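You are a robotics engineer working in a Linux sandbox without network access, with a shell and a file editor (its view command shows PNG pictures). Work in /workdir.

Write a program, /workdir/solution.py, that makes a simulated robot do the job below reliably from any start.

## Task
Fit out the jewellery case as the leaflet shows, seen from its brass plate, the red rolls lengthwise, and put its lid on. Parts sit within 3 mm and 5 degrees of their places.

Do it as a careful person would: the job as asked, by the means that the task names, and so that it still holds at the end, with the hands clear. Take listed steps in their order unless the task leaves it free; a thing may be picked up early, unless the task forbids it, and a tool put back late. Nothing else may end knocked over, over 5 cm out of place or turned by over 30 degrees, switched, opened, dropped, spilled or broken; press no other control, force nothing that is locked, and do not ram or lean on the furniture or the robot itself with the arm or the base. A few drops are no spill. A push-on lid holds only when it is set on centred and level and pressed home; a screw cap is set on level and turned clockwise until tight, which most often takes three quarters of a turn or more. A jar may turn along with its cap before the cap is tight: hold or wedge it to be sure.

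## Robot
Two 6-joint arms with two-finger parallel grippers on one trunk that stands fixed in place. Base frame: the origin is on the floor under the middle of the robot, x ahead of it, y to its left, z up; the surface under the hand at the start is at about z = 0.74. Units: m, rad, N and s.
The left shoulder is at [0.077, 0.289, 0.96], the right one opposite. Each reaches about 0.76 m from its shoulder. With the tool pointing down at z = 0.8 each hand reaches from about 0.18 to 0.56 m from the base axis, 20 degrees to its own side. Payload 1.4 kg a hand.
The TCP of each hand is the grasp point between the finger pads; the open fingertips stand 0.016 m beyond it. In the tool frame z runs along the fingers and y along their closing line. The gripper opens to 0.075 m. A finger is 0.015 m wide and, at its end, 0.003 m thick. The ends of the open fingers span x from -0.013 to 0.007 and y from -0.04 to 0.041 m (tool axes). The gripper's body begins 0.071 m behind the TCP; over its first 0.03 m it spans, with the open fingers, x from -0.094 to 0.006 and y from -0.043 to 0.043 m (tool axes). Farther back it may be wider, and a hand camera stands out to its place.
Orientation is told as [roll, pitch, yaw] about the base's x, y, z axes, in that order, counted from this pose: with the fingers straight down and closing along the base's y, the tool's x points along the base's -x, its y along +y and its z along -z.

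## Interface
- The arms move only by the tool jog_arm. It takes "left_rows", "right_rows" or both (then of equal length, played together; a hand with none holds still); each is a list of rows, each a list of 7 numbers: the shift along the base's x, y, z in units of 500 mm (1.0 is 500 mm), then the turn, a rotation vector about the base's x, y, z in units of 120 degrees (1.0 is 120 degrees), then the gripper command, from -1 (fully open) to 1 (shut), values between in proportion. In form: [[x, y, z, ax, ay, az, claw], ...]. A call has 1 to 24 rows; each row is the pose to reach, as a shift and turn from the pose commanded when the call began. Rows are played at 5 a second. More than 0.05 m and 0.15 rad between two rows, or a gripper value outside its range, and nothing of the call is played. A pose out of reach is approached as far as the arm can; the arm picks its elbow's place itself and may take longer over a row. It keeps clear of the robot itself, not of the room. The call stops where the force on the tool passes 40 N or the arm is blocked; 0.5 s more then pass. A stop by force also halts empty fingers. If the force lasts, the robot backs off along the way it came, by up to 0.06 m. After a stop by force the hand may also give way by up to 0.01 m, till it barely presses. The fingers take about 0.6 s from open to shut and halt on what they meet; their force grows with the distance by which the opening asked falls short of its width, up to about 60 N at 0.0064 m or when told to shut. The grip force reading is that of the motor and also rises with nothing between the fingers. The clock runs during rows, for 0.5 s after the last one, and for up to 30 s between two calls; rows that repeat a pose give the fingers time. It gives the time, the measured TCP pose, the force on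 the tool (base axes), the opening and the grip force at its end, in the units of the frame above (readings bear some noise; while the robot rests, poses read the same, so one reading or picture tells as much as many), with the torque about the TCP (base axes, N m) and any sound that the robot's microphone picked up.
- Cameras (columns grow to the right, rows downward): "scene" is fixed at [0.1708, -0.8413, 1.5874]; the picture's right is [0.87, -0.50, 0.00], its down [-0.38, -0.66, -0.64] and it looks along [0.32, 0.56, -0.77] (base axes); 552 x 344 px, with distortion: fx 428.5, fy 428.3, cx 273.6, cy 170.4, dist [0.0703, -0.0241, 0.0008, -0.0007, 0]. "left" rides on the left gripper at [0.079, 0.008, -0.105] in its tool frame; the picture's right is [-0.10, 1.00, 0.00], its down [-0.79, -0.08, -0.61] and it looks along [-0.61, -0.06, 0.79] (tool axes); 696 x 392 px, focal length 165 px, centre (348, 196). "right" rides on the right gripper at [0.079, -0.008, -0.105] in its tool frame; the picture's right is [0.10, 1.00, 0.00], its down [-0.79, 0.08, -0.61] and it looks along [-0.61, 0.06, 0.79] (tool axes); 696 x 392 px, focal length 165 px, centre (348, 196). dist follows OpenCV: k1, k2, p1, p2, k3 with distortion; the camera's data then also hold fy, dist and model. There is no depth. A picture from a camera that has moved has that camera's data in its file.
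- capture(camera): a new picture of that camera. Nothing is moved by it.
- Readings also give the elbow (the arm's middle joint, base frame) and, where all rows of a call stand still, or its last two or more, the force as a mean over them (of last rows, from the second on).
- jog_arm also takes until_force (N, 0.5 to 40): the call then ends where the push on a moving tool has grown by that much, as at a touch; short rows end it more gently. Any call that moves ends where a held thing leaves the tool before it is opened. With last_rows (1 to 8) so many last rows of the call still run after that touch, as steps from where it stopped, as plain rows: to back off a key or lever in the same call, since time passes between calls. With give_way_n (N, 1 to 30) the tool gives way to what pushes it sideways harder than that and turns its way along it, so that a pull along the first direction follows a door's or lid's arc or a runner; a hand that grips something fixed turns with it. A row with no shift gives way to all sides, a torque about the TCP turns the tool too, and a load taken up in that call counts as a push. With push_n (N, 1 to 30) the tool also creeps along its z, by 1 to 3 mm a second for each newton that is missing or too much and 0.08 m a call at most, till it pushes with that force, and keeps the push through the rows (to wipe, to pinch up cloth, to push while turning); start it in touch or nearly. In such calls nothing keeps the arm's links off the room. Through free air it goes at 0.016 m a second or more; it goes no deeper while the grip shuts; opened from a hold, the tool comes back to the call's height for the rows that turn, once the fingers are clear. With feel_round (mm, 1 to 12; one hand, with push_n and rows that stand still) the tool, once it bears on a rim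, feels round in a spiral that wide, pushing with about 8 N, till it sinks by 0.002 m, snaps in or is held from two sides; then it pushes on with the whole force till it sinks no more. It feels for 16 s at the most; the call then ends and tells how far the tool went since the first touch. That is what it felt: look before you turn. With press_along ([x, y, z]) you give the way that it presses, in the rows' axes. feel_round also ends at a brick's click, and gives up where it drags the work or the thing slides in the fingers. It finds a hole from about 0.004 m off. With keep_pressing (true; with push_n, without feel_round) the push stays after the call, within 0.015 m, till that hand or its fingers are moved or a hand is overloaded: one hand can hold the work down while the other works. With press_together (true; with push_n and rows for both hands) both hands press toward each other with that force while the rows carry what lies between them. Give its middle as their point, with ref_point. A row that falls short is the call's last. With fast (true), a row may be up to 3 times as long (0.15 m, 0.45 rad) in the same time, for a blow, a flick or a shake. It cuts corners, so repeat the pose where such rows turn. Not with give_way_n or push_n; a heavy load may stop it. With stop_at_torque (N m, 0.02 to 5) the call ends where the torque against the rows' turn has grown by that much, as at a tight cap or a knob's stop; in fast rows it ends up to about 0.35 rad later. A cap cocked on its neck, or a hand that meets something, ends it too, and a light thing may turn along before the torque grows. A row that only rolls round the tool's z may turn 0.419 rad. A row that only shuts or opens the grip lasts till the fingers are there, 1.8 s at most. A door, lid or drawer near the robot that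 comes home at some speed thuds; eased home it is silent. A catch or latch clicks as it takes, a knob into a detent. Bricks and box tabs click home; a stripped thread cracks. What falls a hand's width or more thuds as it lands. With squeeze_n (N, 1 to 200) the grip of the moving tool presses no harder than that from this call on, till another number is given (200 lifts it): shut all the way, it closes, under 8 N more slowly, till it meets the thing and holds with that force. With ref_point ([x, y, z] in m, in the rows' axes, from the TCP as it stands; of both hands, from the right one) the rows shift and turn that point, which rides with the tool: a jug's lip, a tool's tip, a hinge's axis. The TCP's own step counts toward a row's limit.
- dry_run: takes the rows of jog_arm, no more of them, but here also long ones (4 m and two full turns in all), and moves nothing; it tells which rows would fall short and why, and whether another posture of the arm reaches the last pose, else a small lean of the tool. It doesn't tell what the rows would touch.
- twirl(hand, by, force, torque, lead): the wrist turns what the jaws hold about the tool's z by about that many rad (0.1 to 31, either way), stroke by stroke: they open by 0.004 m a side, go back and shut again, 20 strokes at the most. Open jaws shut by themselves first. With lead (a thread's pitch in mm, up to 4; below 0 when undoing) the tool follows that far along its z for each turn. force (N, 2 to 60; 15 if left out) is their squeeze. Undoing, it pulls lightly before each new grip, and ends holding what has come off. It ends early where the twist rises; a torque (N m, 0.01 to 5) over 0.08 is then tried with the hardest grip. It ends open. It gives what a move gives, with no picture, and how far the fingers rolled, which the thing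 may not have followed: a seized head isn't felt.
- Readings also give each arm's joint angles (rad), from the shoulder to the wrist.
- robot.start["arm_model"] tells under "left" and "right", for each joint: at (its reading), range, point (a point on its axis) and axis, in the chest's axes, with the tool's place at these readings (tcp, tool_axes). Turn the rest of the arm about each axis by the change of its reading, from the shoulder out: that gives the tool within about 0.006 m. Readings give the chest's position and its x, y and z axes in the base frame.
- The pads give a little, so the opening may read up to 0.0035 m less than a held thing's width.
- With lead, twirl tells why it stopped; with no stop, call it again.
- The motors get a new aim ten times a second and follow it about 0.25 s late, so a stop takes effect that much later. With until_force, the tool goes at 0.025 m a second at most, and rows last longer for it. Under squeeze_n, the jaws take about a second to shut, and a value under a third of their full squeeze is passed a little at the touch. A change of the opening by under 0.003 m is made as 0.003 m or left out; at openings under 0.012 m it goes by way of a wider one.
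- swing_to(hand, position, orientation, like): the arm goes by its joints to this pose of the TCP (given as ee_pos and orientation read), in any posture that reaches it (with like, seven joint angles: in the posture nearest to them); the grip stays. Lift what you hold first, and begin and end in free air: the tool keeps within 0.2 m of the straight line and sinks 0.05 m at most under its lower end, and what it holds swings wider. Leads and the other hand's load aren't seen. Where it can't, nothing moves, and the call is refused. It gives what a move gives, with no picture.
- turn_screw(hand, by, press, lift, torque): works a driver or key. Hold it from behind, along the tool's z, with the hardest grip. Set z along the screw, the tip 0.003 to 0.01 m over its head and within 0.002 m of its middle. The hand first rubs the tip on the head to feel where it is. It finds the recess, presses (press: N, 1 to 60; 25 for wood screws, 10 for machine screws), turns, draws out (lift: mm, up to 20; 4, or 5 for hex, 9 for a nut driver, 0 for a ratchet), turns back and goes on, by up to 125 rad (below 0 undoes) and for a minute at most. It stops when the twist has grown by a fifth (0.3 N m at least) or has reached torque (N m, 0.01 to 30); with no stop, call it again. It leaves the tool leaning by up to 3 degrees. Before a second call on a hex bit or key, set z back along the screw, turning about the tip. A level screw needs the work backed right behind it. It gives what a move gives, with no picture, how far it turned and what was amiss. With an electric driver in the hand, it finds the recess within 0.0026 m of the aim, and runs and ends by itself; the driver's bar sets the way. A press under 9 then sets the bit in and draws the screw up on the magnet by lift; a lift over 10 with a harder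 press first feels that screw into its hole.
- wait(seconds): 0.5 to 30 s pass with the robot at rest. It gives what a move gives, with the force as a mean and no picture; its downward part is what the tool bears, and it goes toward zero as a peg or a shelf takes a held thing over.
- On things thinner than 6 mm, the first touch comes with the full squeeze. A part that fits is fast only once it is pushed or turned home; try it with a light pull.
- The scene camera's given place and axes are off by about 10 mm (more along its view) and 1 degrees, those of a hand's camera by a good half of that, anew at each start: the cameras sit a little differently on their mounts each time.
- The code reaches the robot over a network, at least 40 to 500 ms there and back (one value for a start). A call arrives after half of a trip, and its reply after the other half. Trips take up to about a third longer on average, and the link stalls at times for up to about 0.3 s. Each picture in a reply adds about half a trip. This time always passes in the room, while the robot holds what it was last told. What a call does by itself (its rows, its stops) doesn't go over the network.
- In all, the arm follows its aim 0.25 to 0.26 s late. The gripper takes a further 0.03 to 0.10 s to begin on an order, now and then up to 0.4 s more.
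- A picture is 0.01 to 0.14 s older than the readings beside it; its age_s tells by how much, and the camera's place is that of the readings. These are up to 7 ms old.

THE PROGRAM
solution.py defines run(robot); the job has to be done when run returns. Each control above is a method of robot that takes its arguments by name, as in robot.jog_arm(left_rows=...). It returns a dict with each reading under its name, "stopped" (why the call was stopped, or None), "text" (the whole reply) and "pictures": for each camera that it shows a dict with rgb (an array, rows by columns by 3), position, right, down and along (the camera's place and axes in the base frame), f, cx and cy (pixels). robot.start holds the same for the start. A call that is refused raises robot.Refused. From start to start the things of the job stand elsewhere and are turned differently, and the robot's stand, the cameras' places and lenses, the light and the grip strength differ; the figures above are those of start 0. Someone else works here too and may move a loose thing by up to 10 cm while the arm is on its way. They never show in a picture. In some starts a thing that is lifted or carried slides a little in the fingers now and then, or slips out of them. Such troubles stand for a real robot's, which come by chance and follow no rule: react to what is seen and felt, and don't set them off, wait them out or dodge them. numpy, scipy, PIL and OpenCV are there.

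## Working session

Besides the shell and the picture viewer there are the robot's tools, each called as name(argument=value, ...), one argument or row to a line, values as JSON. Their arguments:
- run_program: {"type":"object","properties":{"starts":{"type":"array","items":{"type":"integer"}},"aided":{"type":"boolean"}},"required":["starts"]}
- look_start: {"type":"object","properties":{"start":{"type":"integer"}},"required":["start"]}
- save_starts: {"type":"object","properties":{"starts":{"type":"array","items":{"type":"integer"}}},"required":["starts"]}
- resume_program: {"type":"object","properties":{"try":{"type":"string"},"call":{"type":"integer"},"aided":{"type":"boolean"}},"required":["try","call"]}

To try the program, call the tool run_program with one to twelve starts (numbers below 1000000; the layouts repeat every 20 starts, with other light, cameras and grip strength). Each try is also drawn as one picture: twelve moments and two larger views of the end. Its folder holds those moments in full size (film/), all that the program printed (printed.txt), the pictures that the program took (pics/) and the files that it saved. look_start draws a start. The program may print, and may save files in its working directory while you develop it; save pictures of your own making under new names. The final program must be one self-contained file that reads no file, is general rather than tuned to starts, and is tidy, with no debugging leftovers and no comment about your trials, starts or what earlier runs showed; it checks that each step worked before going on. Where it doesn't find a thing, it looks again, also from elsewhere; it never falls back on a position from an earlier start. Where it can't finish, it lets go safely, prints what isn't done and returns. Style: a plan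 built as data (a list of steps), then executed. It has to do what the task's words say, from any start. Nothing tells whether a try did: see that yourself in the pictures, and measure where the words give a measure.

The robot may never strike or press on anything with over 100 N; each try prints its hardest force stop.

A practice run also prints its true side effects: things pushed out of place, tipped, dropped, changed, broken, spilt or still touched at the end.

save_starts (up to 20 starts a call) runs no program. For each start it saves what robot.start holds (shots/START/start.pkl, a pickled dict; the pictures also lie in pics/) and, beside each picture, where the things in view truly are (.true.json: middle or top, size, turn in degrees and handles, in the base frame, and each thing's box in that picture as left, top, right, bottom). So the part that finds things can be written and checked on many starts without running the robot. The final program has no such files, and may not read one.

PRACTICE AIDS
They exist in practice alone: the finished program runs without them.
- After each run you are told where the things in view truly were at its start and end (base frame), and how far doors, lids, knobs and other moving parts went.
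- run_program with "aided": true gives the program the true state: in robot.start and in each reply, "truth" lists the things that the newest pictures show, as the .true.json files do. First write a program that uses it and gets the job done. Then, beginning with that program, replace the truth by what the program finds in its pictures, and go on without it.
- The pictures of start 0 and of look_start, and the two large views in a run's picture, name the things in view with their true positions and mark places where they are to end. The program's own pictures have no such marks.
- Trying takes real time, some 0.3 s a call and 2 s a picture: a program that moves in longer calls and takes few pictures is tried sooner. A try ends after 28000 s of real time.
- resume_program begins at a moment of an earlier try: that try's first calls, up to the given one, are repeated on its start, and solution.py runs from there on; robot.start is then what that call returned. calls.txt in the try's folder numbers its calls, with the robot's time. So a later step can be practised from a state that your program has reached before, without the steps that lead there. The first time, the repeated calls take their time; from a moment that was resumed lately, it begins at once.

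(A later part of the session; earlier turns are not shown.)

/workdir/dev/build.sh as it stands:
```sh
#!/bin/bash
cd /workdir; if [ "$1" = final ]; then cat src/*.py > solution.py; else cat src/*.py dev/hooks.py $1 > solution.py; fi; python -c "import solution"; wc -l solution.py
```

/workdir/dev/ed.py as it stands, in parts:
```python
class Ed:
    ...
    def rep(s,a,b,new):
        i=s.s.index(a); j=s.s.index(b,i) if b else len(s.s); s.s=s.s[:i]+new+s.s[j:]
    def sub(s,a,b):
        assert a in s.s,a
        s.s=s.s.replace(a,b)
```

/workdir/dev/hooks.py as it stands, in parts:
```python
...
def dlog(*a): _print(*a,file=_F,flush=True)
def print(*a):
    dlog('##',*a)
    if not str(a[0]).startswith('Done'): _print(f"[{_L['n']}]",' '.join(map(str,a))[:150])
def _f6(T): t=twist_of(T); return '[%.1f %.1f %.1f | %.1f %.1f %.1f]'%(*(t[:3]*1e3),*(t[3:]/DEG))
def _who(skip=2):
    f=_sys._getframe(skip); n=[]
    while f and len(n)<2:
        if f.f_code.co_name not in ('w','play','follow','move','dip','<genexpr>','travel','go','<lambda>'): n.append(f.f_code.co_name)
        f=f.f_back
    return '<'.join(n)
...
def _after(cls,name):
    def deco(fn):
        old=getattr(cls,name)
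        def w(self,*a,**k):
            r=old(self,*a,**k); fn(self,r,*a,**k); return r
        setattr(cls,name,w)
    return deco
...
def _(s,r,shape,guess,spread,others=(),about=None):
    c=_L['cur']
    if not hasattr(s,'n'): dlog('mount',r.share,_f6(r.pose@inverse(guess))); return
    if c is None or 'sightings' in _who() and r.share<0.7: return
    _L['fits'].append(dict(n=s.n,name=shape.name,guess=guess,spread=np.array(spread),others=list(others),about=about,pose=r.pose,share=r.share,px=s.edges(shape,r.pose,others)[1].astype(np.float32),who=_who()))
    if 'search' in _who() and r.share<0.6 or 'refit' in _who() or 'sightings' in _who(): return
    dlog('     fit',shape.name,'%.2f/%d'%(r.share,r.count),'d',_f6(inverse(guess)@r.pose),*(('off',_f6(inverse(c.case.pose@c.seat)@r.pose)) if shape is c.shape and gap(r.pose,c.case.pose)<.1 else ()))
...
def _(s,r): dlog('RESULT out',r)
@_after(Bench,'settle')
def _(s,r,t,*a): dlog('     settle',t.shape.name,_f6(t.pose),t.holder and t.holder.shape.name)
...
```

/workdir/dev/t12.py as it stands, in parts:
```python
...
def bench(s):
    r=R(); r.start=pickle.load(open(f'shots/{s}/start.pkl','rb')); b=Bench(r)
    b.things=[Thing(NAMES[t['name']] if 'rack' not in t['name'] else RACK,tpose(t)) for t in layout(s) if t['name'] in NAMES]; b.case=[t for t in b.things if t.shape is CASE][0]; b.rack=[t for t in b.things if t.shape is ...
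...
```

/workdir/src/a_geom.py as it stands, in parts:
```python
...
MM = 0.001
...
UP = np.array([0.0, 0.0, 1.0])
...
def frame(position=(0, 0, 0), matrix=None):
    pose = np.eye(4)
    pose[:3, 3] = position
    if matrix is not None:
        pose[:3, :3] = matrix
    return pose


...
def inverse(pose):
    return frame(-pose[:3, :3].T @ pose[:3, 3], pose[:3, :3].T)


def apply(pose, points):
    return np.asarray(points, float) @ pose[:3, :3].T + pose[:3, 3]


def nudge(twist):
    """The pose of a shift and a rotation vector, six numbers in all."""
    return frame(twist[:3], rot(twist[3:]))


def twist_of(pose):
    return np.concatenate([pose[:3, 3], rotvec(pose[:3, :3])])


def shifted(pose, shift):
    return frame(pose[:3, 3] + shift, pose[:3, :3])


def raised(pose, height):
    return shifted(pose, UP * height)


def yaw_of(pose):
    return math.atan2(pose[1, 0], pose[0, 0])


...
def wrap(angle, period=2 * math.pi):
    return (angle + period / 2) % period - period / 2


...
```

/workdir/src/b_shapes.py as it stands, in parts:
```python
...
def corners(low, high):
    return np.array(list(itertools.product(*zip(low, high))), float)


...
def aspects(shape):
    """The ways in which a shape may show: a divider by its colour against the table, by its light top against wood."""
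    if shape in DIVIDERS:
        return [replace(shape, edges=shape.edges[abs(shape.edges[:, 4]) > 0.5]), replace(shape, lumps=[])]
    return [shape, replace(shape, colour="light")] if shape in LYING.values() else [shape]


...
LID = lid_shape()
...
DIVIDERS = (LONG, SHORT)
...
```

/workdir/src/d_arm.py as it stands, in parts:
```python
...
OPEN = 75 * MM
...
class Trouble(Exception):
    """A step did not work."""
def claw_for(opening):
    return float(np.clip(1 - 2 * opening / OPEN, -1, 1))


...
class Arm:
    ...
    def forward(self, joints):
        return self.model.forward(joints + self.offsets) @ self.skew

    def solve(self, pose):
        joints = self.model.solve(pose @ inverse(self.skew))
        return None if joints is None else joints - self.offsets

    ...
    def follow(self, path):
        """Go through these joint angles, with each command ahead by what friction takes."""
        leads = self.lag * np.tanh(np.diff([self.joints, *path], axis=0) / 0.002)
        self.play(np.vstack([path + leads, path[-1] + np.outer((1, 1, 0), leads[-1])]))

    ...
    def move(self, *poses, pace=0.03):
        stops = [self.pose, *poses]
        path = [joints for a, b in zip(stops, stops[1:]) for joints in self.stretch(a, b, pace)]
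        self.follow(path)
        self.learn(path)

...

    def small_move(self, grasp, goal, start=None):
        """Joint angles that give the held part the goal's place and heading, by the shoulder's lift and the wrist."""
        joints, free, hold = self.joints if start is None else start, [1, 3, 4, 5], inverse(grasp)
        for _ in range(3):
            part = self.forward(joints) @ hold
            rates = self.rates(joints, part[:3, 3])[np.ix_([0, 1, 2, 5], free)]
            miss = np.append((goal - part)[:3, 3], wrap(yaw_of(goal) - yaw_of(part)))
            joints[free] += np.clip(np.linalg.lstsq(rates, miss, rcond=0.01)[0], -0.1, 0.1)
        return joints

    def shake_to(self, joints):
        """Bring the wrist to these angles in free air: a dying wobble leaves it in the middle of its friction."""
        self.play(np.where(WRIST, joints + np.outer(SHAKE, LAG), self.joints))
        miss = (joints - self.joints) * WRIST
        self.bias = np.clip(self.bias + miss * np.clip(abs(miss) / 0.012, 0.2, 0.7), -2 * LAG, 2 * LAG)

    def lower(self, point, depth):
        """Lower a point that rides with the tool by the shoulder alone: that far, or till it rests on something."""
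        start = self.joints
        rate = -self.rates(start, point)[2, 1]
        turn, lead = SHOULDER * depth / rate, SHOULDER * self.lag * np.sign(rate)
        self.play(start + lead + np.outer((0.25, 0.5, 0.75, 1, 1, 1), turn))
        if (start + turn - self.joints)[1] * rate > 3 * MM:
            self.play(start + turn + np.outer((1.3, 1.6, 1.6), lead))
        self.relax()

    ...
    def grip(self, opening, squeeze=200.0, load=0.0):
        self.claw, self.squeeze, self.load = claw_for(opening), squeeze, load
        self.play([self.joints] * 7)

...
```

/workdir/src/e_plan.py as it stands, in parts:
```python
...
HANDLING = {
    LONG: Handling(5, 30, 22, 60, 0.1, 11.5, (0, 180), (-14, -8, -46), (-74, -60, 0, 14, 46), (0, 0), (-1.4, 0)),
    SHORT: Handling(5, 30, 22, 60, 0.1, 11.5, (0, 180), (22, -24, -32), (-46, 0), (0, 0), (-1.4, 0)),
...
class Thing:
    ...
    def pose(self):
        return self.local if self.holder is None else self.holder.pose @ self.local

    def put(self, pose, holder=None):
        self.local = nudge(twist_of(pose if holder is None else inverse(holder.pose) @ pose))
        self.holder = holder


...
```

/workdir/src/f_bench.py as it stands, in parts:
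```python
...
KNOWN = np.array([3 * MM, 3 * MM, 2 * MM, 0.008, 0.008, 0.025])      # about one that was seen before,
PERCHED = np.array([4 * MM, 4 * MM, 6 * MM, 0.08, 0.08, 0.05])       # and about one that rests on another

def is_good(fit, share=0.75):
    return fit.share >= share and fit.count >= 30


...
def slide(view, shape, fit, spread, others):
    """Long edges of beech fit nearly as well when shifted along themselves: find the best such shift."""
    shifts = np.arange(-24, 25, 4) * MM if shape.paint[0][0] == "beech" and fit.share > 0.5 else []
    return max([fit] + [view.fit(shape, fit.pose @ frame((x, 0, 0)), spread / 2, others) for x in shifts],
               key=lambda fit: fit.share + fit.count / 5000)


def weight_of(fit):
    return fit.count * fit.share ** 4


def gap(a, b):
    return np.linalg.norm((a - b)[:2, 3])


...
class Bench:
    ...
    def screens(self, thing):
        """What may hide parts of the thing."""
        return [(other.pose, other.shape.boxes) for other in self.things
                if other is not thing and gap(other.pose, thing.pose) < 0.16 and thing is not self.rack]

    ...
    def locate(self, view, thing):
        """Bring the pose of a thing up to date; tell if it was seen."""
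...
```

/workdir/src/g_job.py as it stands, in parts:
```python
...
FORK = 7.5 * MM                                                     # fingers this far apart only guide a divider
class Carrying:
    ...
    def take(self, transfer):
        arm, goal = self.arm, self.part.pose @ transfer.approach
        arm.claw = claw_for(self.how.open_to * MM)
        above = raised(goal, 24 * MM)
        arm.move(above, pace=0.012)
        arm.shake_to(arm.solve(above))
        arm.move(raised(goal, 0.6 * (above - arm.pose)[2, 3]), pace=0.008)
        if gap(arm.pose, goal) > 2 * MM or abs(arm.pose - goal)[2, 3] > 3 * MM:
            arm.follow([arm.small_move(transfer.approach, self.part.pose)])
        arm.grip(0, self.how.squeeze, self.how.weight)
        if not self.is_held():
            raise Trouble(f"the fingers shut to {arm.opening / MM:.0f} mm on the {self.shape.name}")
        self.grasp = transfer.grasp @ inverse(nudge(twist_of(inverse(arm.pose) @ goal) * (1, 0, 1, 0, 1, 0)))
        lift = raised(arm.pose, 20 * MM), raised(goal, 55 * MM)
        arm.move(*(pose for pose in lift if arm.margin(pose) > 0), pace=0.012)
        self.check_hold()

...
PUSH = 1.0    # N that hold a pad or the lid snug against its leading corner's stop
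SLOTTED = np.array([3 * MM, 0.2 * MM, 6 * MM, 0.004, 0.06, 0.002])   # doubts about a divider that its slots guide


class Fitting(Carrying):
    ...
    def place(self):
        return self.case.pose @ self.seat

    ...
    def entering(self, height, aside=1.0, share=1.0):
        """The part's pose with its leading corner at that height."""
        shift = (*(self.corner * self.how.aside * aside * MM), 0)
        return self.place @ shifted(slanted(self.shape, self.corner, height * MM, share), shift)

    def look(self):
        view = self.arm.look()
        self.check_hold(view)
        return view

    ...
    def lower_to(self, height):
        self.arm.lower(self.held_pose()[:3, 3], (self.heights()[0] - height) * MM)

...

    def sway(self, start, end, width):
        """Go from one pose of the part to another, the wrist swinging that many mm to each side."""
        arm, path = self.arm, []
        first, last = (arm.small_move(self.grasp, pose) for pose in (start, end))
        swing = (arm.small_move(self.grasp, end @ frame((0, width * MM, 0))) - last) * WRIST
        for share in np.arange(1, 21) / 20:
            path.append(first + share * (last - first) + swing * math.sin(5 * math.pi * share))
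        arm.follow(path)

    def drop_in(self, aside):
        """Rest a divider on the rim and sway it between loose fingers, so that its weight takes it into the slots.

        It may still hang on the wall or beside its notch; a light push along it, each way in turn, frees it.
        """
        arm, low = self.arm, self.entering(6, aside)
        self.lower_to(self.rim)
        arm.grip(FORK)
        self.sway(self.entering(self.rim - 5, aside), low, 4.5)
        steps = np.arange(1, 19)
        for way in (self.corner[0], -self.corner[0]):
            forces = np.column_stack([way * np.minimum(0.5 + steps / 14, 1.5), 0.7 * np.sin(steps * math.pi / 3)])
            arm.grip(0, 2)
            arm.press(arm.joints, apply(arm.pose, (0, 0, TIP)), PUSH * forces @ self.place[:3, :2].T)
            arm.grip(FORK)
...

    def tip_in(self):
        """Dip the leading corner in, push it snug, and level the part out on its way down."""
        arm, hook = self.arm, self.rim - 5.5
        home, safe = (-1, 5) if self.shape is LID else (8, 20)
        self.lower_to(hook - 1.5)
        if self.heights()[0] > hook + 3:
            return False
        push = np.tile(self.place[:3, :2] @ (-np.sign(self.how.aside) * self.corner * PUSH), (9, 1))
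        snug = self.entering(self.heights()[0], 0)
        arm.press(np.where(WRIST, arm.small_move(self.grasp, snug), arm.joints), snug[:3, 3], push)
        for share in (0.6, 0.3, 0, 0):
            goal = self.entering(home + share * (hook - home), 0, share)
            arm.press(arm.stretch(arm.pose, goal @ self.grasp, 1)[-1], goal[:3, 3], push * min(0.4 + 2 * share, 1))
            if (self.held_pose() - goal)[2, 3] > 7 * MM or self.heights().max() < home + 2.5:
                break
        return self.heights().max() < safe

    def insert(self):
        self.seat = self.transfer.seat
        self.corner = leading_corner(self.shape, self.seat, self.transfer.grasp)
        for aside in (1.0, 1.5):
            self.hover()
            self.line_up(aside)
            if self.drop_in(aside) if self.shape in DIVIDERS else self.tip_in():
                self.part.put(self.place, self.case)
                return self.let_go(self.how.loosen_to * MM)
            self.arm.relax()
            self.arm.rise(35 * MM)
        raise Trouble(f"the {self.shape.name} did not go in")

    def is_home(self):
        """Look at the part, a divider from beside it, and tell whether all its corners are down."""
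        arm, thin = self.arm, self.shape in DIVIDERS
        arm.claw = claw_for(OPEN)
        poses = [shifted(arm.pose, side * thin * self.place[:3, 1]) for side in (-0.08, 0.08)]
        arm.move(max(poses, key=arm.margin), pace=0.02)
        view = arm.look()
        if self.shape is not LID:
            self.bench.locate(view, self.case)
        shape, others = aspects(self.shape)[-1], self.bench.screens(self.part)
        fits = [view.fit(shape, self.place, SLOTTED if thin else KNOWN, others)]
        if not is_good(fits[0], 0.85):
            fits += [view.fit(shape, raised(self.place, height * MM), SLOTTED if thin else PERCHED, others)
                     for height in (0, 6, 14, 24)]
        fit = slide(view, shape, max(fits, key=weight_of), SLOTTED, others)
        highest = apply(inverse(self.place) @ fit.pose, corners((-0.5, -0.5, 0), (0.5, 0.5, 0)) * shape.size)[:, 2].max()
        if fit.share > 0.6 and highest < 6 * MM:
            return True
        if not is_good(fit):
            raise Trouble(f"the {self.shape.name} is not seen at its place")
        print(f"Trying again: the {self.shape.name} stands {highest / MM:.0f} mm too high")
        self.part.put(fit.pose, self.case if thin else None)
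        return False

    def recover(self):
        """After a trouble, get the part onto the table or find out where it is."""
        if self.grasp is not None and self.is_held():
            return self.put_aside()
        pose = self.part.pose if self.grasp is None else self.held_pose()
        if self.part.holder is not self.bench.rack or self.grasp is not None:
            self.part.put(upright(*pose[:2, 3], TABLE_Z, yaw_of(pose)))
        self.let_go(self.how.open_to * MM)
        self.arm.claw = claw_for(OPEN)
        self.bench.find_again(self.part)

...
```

View /workdir/runs/016_start0/film.png

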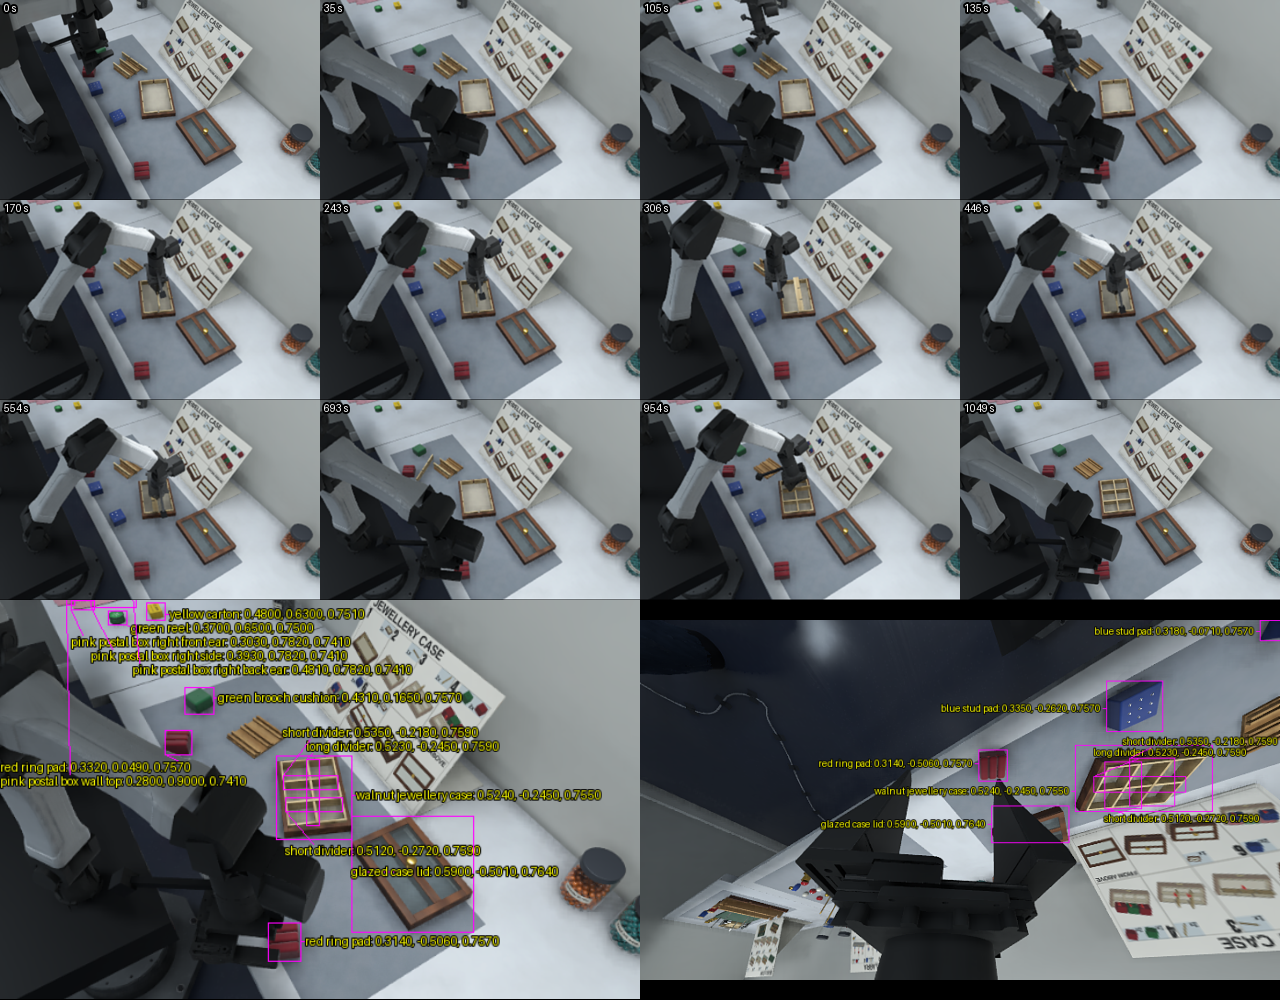

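```bash
cd /workdir/dev; python - <<'E'
from ed import Ed
with Ed('src/d_arm.py') as e:
    e.rep('    def small_move(','    def shake_to(','''    def small_move(self, grasp, goal, start=None, lift=True):
        """Joint angles that give the held part the goal's place and heading, by the wrist and the shoulder's lift.

        Without that lift, the part's height is left to itself.
        """
        joints, hold = self.joints if start is None else start, inverse(grasp)
        wanted, free = ([0, 1, 2, 5], [1, 3, 4, 5]) if lift else ([0, 1, 5], [3, 4, 5])
        for _ in range(3):
            part = self.forward(joints) @ hold
            rates = self.rates(joints, part[:3, 3])[np.ix_(wanted, free)]
            miss = np.append((goal - part)[:3, 3], UP * wrap(yaw_of(goal) - yaw_of(part)))[wanted]
            joints[free] += np.clip(np.linalg.lstsq(rates, miss, rcond=0.01)[0], -0.1, 0.1)
        return joints

''')
    e.sub('''SHOULDER * self.lag * np.sign(rate)''','''SHOULDER * self.lag * np.sign(depth / rate)''')
    e.sub('''if (start + turn - self.joints)[1] * rate > 3 * MM:''','''if (start + turn - self.joints)[1] * rate * np.sign(depth) > 3 * MM:''')
with Ed('src/g_job.py') as e:
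    e.sub('''        arm.move(raised(goal, 0.6 * (above - arm.pose)[2, 3]), pace=0.008)
        if gap(arm.pose, goal) > 2 * MM or abs(arm.pose - goal)[2, 3] > 3 * MM:
            arm.follow([arm.small_move(transfer.approach, self.part.pose)])
''','''        arm.move(raised(goal, 0.6 * max((above - arm.pose)[2, 3], 0)), pace=0.008)
        if abs(arm.pose - goal)[2, 3] > 3 * MM:
            arm.lower(arm.pose[:3, 3], (arm.pose - goal)[2, 3])
        if gap(arm.pose, goal) > 2 * MM:
            arm.follow([arm.small_move(transfer.approach, self.part.pose, lift=False)])
''')
    e.rep('    def sway(','    def tip_in(','''    def sway(self, start, end, width):
        """Go along the seat from one x to another, swinging to each side; all in mm, and by the wrist alone."""
        shares = np.arange(1, 22) / 21
        shifts = np.column_stack([start + shares * (end - start), width * np.sin(6 * math.pi * shares), 0 * shares])
        self.arm.follow([self.arm.small_move(self.grasp, self.place @ frame(shift * MM), lift=False) for shift in shifts])

    def drop_in(self):
        """Rest a divider on the rim and sway it between loose fingers, so that its weight takes it into the slots.

        It may still hang on the wall or beside its notch; a light push along it, each way in turn, frees it.
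        """
        self.lower_to(self.rim)
        self.arm.grip(FORK)
        self.lower_to(9)
        self.sway(0, 0, 5)
        for way in (self.corner[0], -self.corner[0]):
            self.arm.grip(0, 2)
            self.sway(0, 6.5 * way, 3)
            self.arm.grip(FORK)
            self.sway(0, 0, 4)
        return True

''')
    e.sub('self.drop_in(aside) if','self.drop_in() if')
    e.rep('    def is_home(','    def recover(','''    def inspect(self, spread):
        """Look at the part that has been let go; the sighting's pose is in its seat's frame."""
        view = self.arm.look()
        if self.shape is not LID:
            self.bench.locate(view, self.case)
        shape, others = aspects(self.shape)[-1], self.bench.screens(self.part)
        fits = [view.fit(shape, self.place, np.minimum(spread, KNOWN), others)]
        if not is_good(fits[0], 0.85) or self.shape in DIVIDERS:
            fits += [view.fit(shape, raised(self.place, height * MM), spread, others) for height in (0, 6, 14, 24)]
        fit = slide(view, shape, max(fits, key=weight_of), spread, others)
        return replace(fit, pose=inverse(self.place) @ fit.pose)

    def is_home(self):
        """Look at the part, at a divider also from beside it, and tell whether all its corners are down."""
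        arm = self.arm
        arm.grip(OPEN)
        fit = self.inspect(PERCHED)
        if self.shape in DIVIDERS:
            arm.move(max((shifted(arm.pose, side * self.place[:3, 1]) for side in (-0.08, 0.08)), key=arm.margin))
            fit = merged(self.inspect(SLOTTED), fit)
        highest = apply(fit.pose, corners((-0.5, -0.5, 0), (0.5, 0.5, 0)) * self.shape.size)[:, 2].max()
        if fit.share > 0.6 and highest < 6 * MM:
            return True
        if not is_good(fit):
            raise Trouble(f"the {self.shape.name} is not seen at its place")
        print(f"Trying again: the {self.shape.name} stands {highest / MM:.0f} mm too high")
        self.part.put(self.place @ fit.pose, self.case if self.shape in DIVIDERS else None)
        return False

''')
with Ed('src/f_bench.py') as e:
    e.sub('''def weight_of(fit):''','''def merged(fit, other):
    """A sighting, corrected by what one from elsewhere tells better."""
    if not is_good(other):
        return fit
    certainty = fit.certainty + other.certainty + np.diag((0.5 / UPRIGHT) ** 2)
    twist = np.linalg.solve(certainty, other.certainty @ twist_of(inverse(fit.pose) @ other.pose))
    return replace(fit, pose=fit.pose @ nudge(twist))


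def weight_of(fit):''')
    e.sub('''

def is_good(''','''UPRIGHT = np.array([4 * MM, 4 * MM, 6 * MM, 0.002, 0.08, 0.05])


def is_good(''')
with Ed('src/e_plan.py') as e:
    e.s=e.s.replace('(0, 0), (-1.4, 0))','(0, 0), (-0.5, 0))')
E
cd /workdir; cat dev/ed.py; sed -n 4,12p src/f_bench.py; grep -n "0.5, 0))" src/e_plan.py
```

```text
class Ed:
    def __init__(s,p): s.p='/workdir/'+p; s.s=open(s.p).read()
    def __enter__(s): return s
    def __exit__(s,t,*a):
        if t is None: open(s.p,'w').write(s.s)
    def rep(s,a,b,new):
        i=s.s.index(a); j=s.s.index(b,i) if b else len(s.s); s.s=s.s[:i]+new+s.s[j:]
    def sub(s,a,b):
        assert a in s.s,a
        s.s=s.s.replace(a,b)

WORK_AREA = np.array([(0.15, -0.76), (0.82, 0.4)])
ROUGH = np.array([8 * MM, 8 * MM, 12 * MM, 0.05, 0.05, 0.1])         # doubts: before the arms are calibrated,
FOUND = np.array([7 * MM, 7 * MM, 2 * MM, 0.01, 0.01, 0.1])          # about a thing found by its colour,
KNOWN = np.array([3 * MM, 3 * MM, 2 * MM, 0.008, 0.008, 0.025])      # about one that was seen before,
PERCHED = np.array([4 * MM, 4 * MM, 6 * MM, 0.08, 0.08, 0.05])       # and about one that rests on another
UPRIGHT = np.array([4 * MM, 4 * MM, 6 * MM, 0.002, 0.08, 0.05])


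23:    LONG: Handling(5, 30, 22, 60, 0.1, 11.5, (0, 180), (-14, -8, -46), (-74, -60, 0, 14, 46), (0, 0), (-0.5, 0)),
24:    SHORT: Handling(5, 30, 22, 60, 0.1, 11.5, (0, 180), (22, -24, -32), (-46, 0), (0, 0), (-0.5, 0)),
```

```bash
cd /workdir/dev; python - <<'E'
from ed import Ed
with Ed('src/g_job.py') as e:
    e.sub('''        self.lower_to(self.rim)
        self.arm.grip(FORK)
        self.lower_to(9)
        self.sway(0, 0, 5)
        for way in (self.corner[0], -self.corner[0]):
            self.arm.grip(0, 2)
            self.sway(0, 6.5 * way, 3)
            self.arm.grip(FORK)
''','''        arm = self.arm
        self.lower_to(self.rim)
        arm.grip(FORK)
        arm.follow(np.linspace(arm.joints, arm.small_move(self.grasp, self.entering(8)), 5)[1:])
        self.sway(0, 0, 5)
        for way in (self.corner[0], -self.corner[0]):
            arm.grip(0, 2)
            self.sway(0, 6.5 * way, 3)
            arm.grip(FORK)
''')
    e.sub('''        arm = self.arm
        arm.grip(OPEN)
        fit = self.inspect(PERCHED)
        if self.shape in DIVIDERS:
''','''        arm, thin = self.arm, self.shape in DIVIDERS
        fit = self.inspect(ON_EDGE if thin else PERCHED)
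        if thin:
            arm.claw = claw_for(OPEN)
''')
    e.sub('self.case if self.shape in DIVIDERS else None)\n        return False','self.case if thin else None)\n        return False')
    e.sub('''SLOTTED = np.array([3 * MM, 0.2 * MM, 6 * MM, 0.004, 0.06, 0.002])   # doubts about a divider that its slots guide
''','')
with Ed('src/f_bench.py') as e:
    e.sub('''# and about one that rests on another
UPRIGHT = np.array([4 * MM, 4 * MM, 6 * MM, 0.002, 0.08, 0.05])
''','''# about one that rests on another,
ON_EDGE = np.array([4 * MM, 3 * MM, 6 * MM, 0.002, 0.06, 0.03])      # about a divider that stands in the case,
SLOTTED = np.array([3 * MM, 0.2 * MM, 6 * MM, 0.002, 0.06, 0.002])   # and about one that its slots guide
''')
    e.sub('UPRIGHT','ON_EDGE')
with Ed('dev/hooks.py') as e:
    e.sub('''@_after(Bench,'settle')''','''@_after(Fitting,'inspect')
def _(s,r,*a): dlog('     insp %.2f/%d'%(r.share,r.count),_f6(r.pose))
_mg=merged
def merged(a,b): r=_mg(a,b); dlog('     merged',_f6(r.pose@frame((0,0,.012)))); return r
@_after(Carrying,'take')
def _(s,r,*a): dlog('     learnt',s.arm.side[0],s.arm.bias*1e3,s.arm.lag[:3]*1e3)
@_after(Bench,'settle')''')
    e.sub("""or 'refit' in _who() or""","""or 'refit' in _who() or 'slide' in _who() or 'inspect' in _who() or""")
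E
cd /workdir; cat > dev/divonly.py <<'E'
@_after(Fitting,'sway')
def _(s,r,a,b,w):
    if not b: s.arm.look()
_mp=make_plan
def make_plan(): p=_mp(); return p[:5]+p[-1:]
E
bash dev/build.sh dev/divonly.py
```

```text
1824 solution.py
```

run_program(
  starts=[0,17,18,19,8,3,10,15],
  aided=true,
)

```text
start 0: the program ran to its end; ended at 609 s after 257 calls; force stops 0; side effects: none; picture: runs/017_start0/film.png
truly, at the start (base frame, m): walnut jewellery case middle [0.523, -0.246, 0.755], turned 67.0 degrees; long divider middle [0.543, -0.001, 0.757], turned -75.0 degrees; short divider middle [0.466, -0.022, 0.757], turned -75.0 degrees; short divider middle [0.505, -0.012, 0.757], turned -75.0 degrees; red ring pad middle [0.332, 0.049, 0.757], turned 151.0 degrees; red ring pad middle [0.314, -0.506, 0.757], turned -25.0 degrees; green brooch cushion middle [0.431, 0.165, 0.757], turned 15.0 degrees; blue stud pad middle [0.335, -0.262, 0.757], turned -90.0 degrees; blue stud pad middle [0.318, -0.071, 0.757], turned -97.0 degrees; glazed case lid middle [0.59, -0.501, 0.764], turned -92.0 degrees; divider rack middle [0.505, -0.012, 0.746], turned -75.0 degrees
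truly, at the end (base frame, m): walnut jewellery case middle [0.522, -0.248, 0.755], turned 67.0 degrees; long divider middle [0.521, -0.248, 0.759], turned -113.0 degrees; short divider middle [0.509, -0.275, 0.759], turned 157.0 degrees; short divider middle [0.533, -0.22, 0.759], turned 157.0 degrees; red ring pad middle [0.332, 0.049, 0.757], turned 151.0 degrees; red ring pad middle [0.314, -0.506, 0.757], turned -25.0 degrees; green brooch cushion middle [0.431, 0.165, 0.757], turned 15.0 degrees; blue stud pad middle [0.335, -0.262, 0.757], turned -90.0 degrees; blue stud pad middle [0.318, -0.071, 0.757], turned -97.0 degrees; glazed case lid middle [0.59, -0.501, 0.764], turned -92.0 degrees; green reel middle [0.37, 0.65, 0.75], turned -80.0 degrees; yellow carton middle [0.48, 0.63, 0.751], turned -95.0 degrees; pink postal box right front ear middle [0.303, 0.782, 0.741], turned to -0.0 degrees (shut 90.0, open 0.0); pink postal box right side middle [0.393, 0.782, 0.741], turned to 0.0 degrees (shut 90.0, open 0.0); pink postal box right back ear middle [0.481, 0.782, 0.741], turned to 0.0 degrees (shut 90.0, open 0.0); pink postal box inner wall middle [0.256, 0.9, 0.741], turned to 0.0 degrees (shut 90.0, open 0.0)
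truly, parts that move: pink postal box right front ear turns from 90 (shut) to 0 (open) degrees: -0 at the start, -0 to -0 on the way, -0 at the end; pink postal box right side turns from 90 (shut) to 0 (open) degrees: 0 at the start, 0 to 0 on the way, 0 at the end; pink postal box right back ear turns from 90 (shut) to 0 (open) degrees: 0 at the start, 0 to 0 on the way, 0 at the end; pink postal box front wall turns from 90 (shut) to 0 (open) degrees: -0 at the start, -0 to -0 on the way, -0 at the end; pink postal box inner wall turns from 90 (shut) to 0 (open) degrees: 0 at the start, 0 to 0 on the way, 0 at the end
[184] Trying again: the short divider stands 12 mm too high
[219] Trying again: the short divider stands 16 mm too high

start 17: the program ran to its end; ended at 652 s after 232 calls; force stops 0; side effects: none; picture: runs/017_start17/film.png
truly, at the start (base frame, m): walnut jewellery case middle [0.522, -0.141, 0.755], turned -36.0 degrees; long divider middle [0.54, 0.124, 0.757], turned -72.0 degrees; short divider middle [0.464, 0.1, 0.757], turned -72.0 degrees; short divider middle [0.502, 0.112, 0.757], turned -72.0 degrees; red ring pad middle [0.325, 0.088, 0.757], turned -14.0 degrees; red ring pad middle [0.481, -0.374, 0.757], turned 114.0 degrees; green brooch cushion middle [0.674, 0.171, 0.757], turned 148.0 degrees; blue stud pad middle [0.345, -0.371, 0.757], turned -72.0 degrees; blue stud pad middle [0.317, -0.086, 0.757], turned -153.0 degrees; glazed case lid middle [0.679, -0.467, 0.764], turned -6.0 degrees; divider rack middle [0.502, 0.112, 0.746], turned -72.0 degrees
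truly, at the end (base frame, m): walnut jewellery case middle [0.522, -0.145, 0.755], turned -36.0 degrees; long divider middle [0.522, -0.144, 0.759], turned -36.0 degrees; short divider middle [0.498, -0.127, 0.759], turned -126.0 degrees; short divider middle [0.547, -0.162, 0.759], turned -126.0 degrees; red ring pad middle [0.325, 0.088, 0.757], turned -14.0 degrees; red ring pad middle [0.481, -0.374, 0.757], turned 114.0 degrees; green brooch cushion middle [0.674, 0.171, 0.757], turned 148.0 degrees; blue stud pad middle [0.345, -0.371, 0.757], turned -72.0 degrees; blue stud pad middle [0.317, -0.086, 0.757], turned -153.0 degrees; glazed case lid middle [0.679, -0.467, 0.764], turned -6.0 degrees
truly, parts that move: pink postal box right front ear turns from 90 (shut) to 0 (open) degrees: -0 at the start, -0 to -0 on the way, -0 at the end; pink postal box right side turns from 90 (shut) to 0 (open) degrees: 0 at the start, 0 to 0 on the way, 0 at the end; pink postal box right back ear turns from 90 (shut) to 0 (open) degrees: 0 at the start, 0 to 0 on the way, 0 at the end
[51] Trying again: the left arm's move ended early: stopped in row 8 (left hand): the held thing left the tool; the commanded pose is now the measured one
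[110] Trying again: the fingers shut to 17 mm on the short divider

start 18: the program ran to its end; ended at 390 s after 158 calls; force stops 0; side effects: none; picture: runs/017_start18/film.png
truly, at the start (base frame, m): walnut jewellery case middle [0.546, -0.268, 0.755], turned 173.0 degrees; long divider middle [0.603, 0.035, 0.757], turned -101.0 degrees; short divider middle [0.524, 0.051, 0.757], turned -101.0 degrees; short divider middle [0.563, 0.043, 0.757], turned -101.0 degrees; red ring pad middle [0.404, 0.056, 0.757], turned -95.0 degrees; red ring pad middle [0.387, -0.359, 0.757], turned -66.0 degrees; green brooch cushion middle [0.498, -0.127, 0.757], turned 106.0 degrees; blue stud pad middle [0.468, -0.421, 0.757], turned 97.0 degrees; blue stud pad middle [0.637, -0.129, 0.757], turned -42.0 degrees; glazed case lid middle [0.608, -0.639, 0.764], turned 128.0 degrees; divider rack middle [0.563, 0.043, 0.746], turned -101.0 degrees
truly, at the end (base frame, m): walnut jewellery case middle [0.546, -0.268, 0.755], turned 174.0 degrees; long divider middle [0.546, -0.269, 0.759], turned 174.0 degrees; short divider middle [0.576, -0.273, 0.759], turned -96.0 degrees; short divider middle [0.517, -0.266, 0.759], turned -96.0 degrees; red ring pad middle [0.404, 0.056, 0.757], turned -95.0 degrees; red ring pad middle [0.387, -0.359, 0.757], turned -66.0 degrees; green brooch cushion middle [0.498, -0.127, 0.757], turned 106.0 degrees; blue stud pad middle [0.468, -0.421, 0.757], turned 97.0 degrees; blue stud pad middle [0.637, -0.129, 0.757], turned -42.0 degrees; glazed case lid middle [0.608, -0.639, 0.764], turned 128.0 degrees; green reel middle [0.47, 0.6, 0.75], turned -80.0 degrees; pink postal box right front ear middle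 [0.403, 0.732, 0.741], turned to -0.0 degrees (shut 90.0, open 0.0); pink postal box right side middle [0.493, 0.732, 0.741], turned to 0.0 degrees (shut 90.0, open 0.0); yellow carton middle [0.58, 0.58, 0.751], turned -95.0 degrees; pink postal box front wall middle [0.405, 0.85, 0.741], turned to -0.0 degrees (shut 90.0, open 0.0)
truly, parts that move: pink postal box right front ear turns from 90 (shut) to 0 (open) degrees: -0 at the start, -0 to -0 on the way, -0 at the end; pink postal box right side turns from 90 (shut) to 0 (open) degrees: 0 at the start, 0 to 0 on the way, 0 at the end; pink postal box front wall turns from 90 (shut) to 0 (open) degrees: -0 at the start, -0 to -0 on the way, -0 at the end

start 19: the program ran to its end; ended at 491 s after 209 calls; force stops 0; side effects: none; picture: runs/017_start19/film.png
truly, at the start (base frame, m): walnut jewellery case middle [0.503, -0.167, 0.755], turned -138.0 degrees; long divider middle [0.524, 0.105, 0.757], turned -127.0 degrees; short divider middle [0.459, 0.153, 0.757], turned -127.0 degrees; short divider middle [0.491, 0.129, 0.757], turned -127.0 degrees; red ring pad middle [0.317, 0.238, 0.757], turned 66.0 degrees; red ring pad middle [0.313, -0.338, 0.757], turned -169.0 degrees; green brooch cushion middle [0.374, 0.139, 0.757], turned -83.0 degrees; blue stud pad middle [0.307, -0.236, 0.757], turned -174.0 degrees; blue stud pad middle [0.298, 0.013, 0.757], turned -15.0 degrees; glazed case lid middle [0.456, -0.487, 0.764], turned 74.0 degrees; divider rack middle [0.491, 0.129, 0.746], turned -127.0 degrees
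truly, at the end (base frame, m): walnut jewellery case middle [0.507, -0.163, 0.755], turned -138.0 degrees; long divider middle [0.507, -0.163, 0.759], turned -138.0 degrees; short divider middle [0.529, -0.144, 0.759], turned 132.0 degrees; short divider middle [0.485, -0.183, 0.759], turned 132.0 degrees; red ring pad middle [0.317, 0.238, 0.757], turned 66.0 degrees; red ring pad middle [0.313, -0.338, 0.757], turned -169.0 degrees; green brooch cushion middle [0.374, 0.139, 0.757], turned -83.0 degrees; blue stud pad middle [0.307, -0.236, 0.757], turned -174.0 degrees; glazed case lid middle [0.456, -0.487, 0.764], turned 74.0 degrees; green reel middle [0.37, 0.75, 0.75], turned -80.0 degrees; yellow carton middle [0.48, 0.73, 0.751], turned -95.0 degrees; pink postal box right front ear middle [0.303, 0.882, 0.741], turned to -0.0 degrees (shut 90.0, open 0.0)
truly, parts that move: pink postal box right front ear turns from 90 (shut) to 0 (open) degrees: -0 at the start, -0 to -0 on the way, -0 at the end
[137] Trying again: the short divider stands 21 mm too high
[173] Trying again: the short divider stands 25 mm too high

start 8: the program ran to its end; ended at 568 s after 203 calls; force stops 0; side effects: none; picture: runs/017_start8/film.png
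truly, at the start (base frame, m): walnut jewellery case middle [0.519, -0.17, 0.755], turned 7.0 degrees; long divider middle [0.578, 0.091, 0.757], turned -58.0 degrees; short divider middle [0.511, 0.049, 0.757], turned -58.0 degrees; short divider middle [0.544, 0.07, 0.757], turned -58.0 degrees; red ring pad middle [0.404, 0.224, 0.757], turned -105.0 degrees; red ring pad middle [0.322, -0.155, 0.757], turned 176.0 degrees; green brooch cushion middle [0.341, 0.076, 0.757], turned 66.0 degrees; blue stud pad middle [0.33, -0.239, 0.757], turned -161.0 degrees; blue stud pad middle [0.317, -0.024, 0.757], turned -39.0 degrees; glazed case lid middle [0.506, -0.392, 0.764], turned 90.0 degrees; divider rack middle [0.544, 0.07, 0.746], turned -58.0 degrees
truly, at the end (base frame, m): walnut jewellery case middle [0.52, -0.17, 0.755], turned 7.0 degrees; long divider middle [0.52, -0.17, 0.759], turned -173.0 degrees; short divider middle [0.491, -0.173, 0.759], turned -84.0 degrees; short divider middle [0.55, -0.167, 0.759], turned -83.0 degrees; red ring pad middle [0.322, -0.155, 0.757], turned 176.0 degrees; green brooch cushion middle [0.341, 0.076, 0.757], turned 66.0 degrees; blue stud pad middle [0.33, -0.239, 0.757], turned -161.0 degrees; blue stud pad middle [0.317, -0.024, 0.757], turned -39.0 degrees; glazed case lid middle [0.506, -0.392, 0.764], turned 90.0 degrees; green reel middle [0.37, 0.8, 0.75], turned -80.0 degrees; yellow carton middle [0.48, 0.78, 0.751], turned -95.0 degrees

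start 3: the program ran to its end; ended at 608 s after 226 calls; force stops 0; side effects: none; picture: runs/017_start3/film.png
truly, at the start (base frame, m): walnut jewellery case middle [0.431, -0.143, 0.755], turned -96.0 degrees; long divider middle [0.612, 0.123, 0.757], turned -101.0 degrees; short divider middle [0.533, 0.137, 0.757], turned -101.0 degrees; short divider middle [0.573, 0.13, 0.757], turned -101.0 degrees; red ring pad middle [0.39, 0.177, 0.757], turned 120.0 degrees; red ring pad middle [0.257, -0.204, 0.757], turned -128.0 degrees; green brooch cushion middle [0.269, 0.09, 0.757], turned 100.0 degrees; blue stud pad middle [0.337, -0.379, 0.757], turned -45.0 degrees; blue stud pad middle [0.557, -0.154, 0.757], turned 93.0 degrees; glazed case lid middle [0.518, -0.405, 0.764], turned 82.0 degrees; leaflet middle [0.726, -0.221, 0.873], turned -89.0 degrees; green reel middle [0.32, 0.75, 0.75], turned -80.0 degrees; yellow carton middle [0.43, 0.73, 0.751], turned -95.0 degrees; divider rack middle [0.573, 0.13, 0.746], turned -101.0 degrees
truly, at the end (base frame, m): walnut jewellery case middle [0.431, -0.144, 0.755], turned -96.0 degrees; long divider middle [0.432, -0.144, 0.759], turned -96.0 degrees; short divider middle [0.435, -0.115, 0.759], turned -6.0 degrees; short divider middle [0.428, -0.173, 0.759], turned -6.0 degrees; red ring pad middle [0.39, 0.177, 0.757], turned 120.0 degrees; red ring pad middle [0.257, -0.204, 0.757], turned -128.0 degrees; green brooch cushion middle [0.269, 0.09, 0.757], turned 100.0 degrees; blue stud pad middle [0.337, -0.379, 0.757], turned -45.0 degrees; blue stud pad middle [0.557, -0.154, 0.757], turned 93.0 degrees; glazed case lid middle [0.518, -0.405, 0.764], turned 82.0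 degrees; green reel middle [0.32, 0.75, 0.75], turned -80.0 degrees; yellow carton middle [0.43, 0.73, 0.751], turned -95.0 degrees; pink postal box right front ear middle [0.253, 0.882, 0.741], turned to -0.0 degrees (shut 90.0, open 0.0); pink postal box right side middle [0.343, 0.882, 0.741], turned to 0.0 degrees (shut 90.0, open 0.0)
truly, parts that move: pink postal box right front ear turns from 90 (shut) to 0 (open) degrees: -0 at the start, -0 to -0 on the way, -0 at the end; pink postal box right side turns from 90 (shut) to 0 (open) degrees: 0 at the start, 0 to 0 on the way, 0 at the end
[124] Trying again: the short divider stands 16 mm too high

start 10: the program ran to its end; ended at 391 s after 158 calls; force stops 0; side effects: none; picture: runs/017_start10/film.png
truly, at the start (base frame, m): walnut jewellery case middle [0.509, -0.303, 0.755], turned -98.0 degrees; long divider middle [0.587, 0.018, 0.757], turned -93.0 degrees; short divider middle [0.507, 0.022, 0.757], turned -93.0 degrees; short divider middle [0.547, 0.02, 0.757], turned -93.0 degrees; red ring pad middle [0.55, -0.133, 0.757], turned 171.0 degrees; red ring pad middle [0.36, -0.135, 0.757], turned -163.0 degrees; green brooch cushion middle [0.309, -0.017, 0.757], turned 101.0 degrees; blue stud pad middle [0.359, -0.34, 0.757], turned 5.0 degrees; blue stud pad middle [0.383, -0.477, 0.757], turned -123.0 degrees; glazed case lid middle [0.532, -0.656, 0.764], turned -90.0 degrees; green reel middle [0.37, 0.6, 0.75], turned -80.0 degrees; yellow carton middle [0.48, 0.58, 0.751], turned -95.0 degrees; pink postal box right front ear middle [0.303, 0.732, 0.741], turned to -0.0 degrees (shut 90.0, open 0.0); pink postal box right side middle [0.393, 0.732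, 0.741], turned to 0.0 degrees (shut 90.0, open 0.0)
truly, at the end (base frame, m): walnut jewellery case middle [0.509, -0.304, 0.755], turned -98.0 degrees; long divider middle [0.51, -0.304, 0.759], turned -98.0 degrees; short divider middle [0.513, -0.274, 0.759], turned 172.0 degrees; short divider middle [0.505, -0.333, 0.759], turned 172.0 degrees; red ring pad middle [0.55, -0.133, 0.757], turned 171.0 degrees; red ring pad middle [0.36, -0.135, 0.757], turned -163.0 degrees; green brooch cushion middle [0.309, -0.017, 0.757], turned 101.0 degrees; blue stud pad middle [0.359, -0.34, 0.757], turned 5.0 degrees; blue stud pad middle [0.383, -0.477, 0.757], turned -123.0 degrees; glazed case lid middle [0.532, -0.656, 0.764], turned -90.0 degrees; yellow carton middle [0.48, 0.58, 0.751], turned -95.0 degrees; pink postal box right side middle [0.393, 0.732, 0.741], turned to 0.0 degrees (shut 90.0, open 0.0); pink postal box right back ear middle [0.481, 0.732, 0.741], turned to 0.0 degrees (shut 90.0, open 0.0); pink postal box middle [0.393, 0.85, 0.741], turned -90.0 degrees; pink postal box right lid wing middle [0.567, 0.742, 0.741], turned to 0.0 degrees (shut 90.0, open 0.0)
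truly, parts that move: pink postal box right front ear turns from 90 (shut) to 0 (open) degrees: -0 at the start, -0 to -0 on the way, -0 at the end; pink postal box right side turns from 90 (shut) to 0 (open) degrees: 0 at the start, 0 to 0 on the way, 0 at the end; pink postal box right back ear turns from 90 (shut) to 0 (open) degrees: 0 at the start, 0 to 0 on the way, 0 at the end; pink postal box right lid wing turns from 90 (shut) to 0 (open) degrees: 0 at the start, 0 to 0 on the way, 0 at the end

start 15: the program ran to its end; ended at 525 s after 199 calls; force stops 0; side effects: none; picture: runs/017_start15/film.png
truly, at the start (base frame, m): walnut jewellery case middle [0.526, -0.191, 0.755], turned 2.0 degrees; long divider middle [0.616, 0.076, 0.757], turned -112.0 degrees; short divider middle [0.542, 0.106, 0.757], turned -112.0 degrees; short divider middle [0.579, 0.091, 0.757], turned -112.0 degrees; red ring pad middle [0.435, 0.003, 0.757], turned 35.0 degrees; red ring pad middle [0.342, -0.206, 0.757], turned 100.0 degrees; green brooch cushion middle [0.348, 0.218, 0.757], turned -74.0 degrees; blue stud pad middle [0.382, -0.433, 0.757], turned -178.0 degrees; blue stud pad middle [0.338, -0.073, 0.757], turned 12.0 degrees; glazed case lid middle [0.516, -0.411, 0.764], turned -91.0 degrees; divider rack middle [0.579, 0.091, 0.746], turned -112.0 degrees
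truly, at the end (base frame, m): walnut jewellery case middle [0.532, -0.19, 0.755], turned 2.0 degrees; long divider middle [0.532, -0.19, 0.759], turned -178.0 degrees; short divider middle [0.503, -0.19, 0.759], turned -88.0 degrees; short divider middle [0.561, -0.189, 0.759], turned -88.0 degrees; red ring pad middle [0.435, 0.003, 0.757], turned 35.0 degrees; red ring pad middle [0.342, -0.206, 0.757], turned 100.0 degrees; green brooch cushion middle [0.348, 0.218, 0.757], turned -74.0 degrees; blue stud pad middle [0.382, -0.433, 0.757], turned -178.0 degrees; blue stud pad middle [0.338, -0.073, 0.757], turned 12.0 degrees; glazed case lid middle [0.516, -0.411, 0.764], turned -91.0 degrees; green reel middle [0.37, 0.75, 0.75], turned -80.0 degrees; yellow carton middle [0.48, 0.73, 0.751], turned -95.0 degrees; pink postal box right front ear middle [0.303, 0.882, 0.741], turned to -0.0 degrees (shut 90.0, open 0.0); pink postal box right side middle [0.393, 0.882, 0.741], turned to 0.0 degrees (shut 90.0, open 0.0)
truly, parts that move: pink postal box right front ear turns from 90 (shut) to 0 (open) degrees: -0 at the start, -0 to -0 on the way, -0 at the end; pink postal box right side turns from 90 (shut) to 0 (open) degrees: 0 at the start, 0 to 0 on the way, 0 at the end
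[108] Trying again: the fingers shut to 17 mm on the short divider
[163] Trying again: the short divider stands 16 mm too high
```

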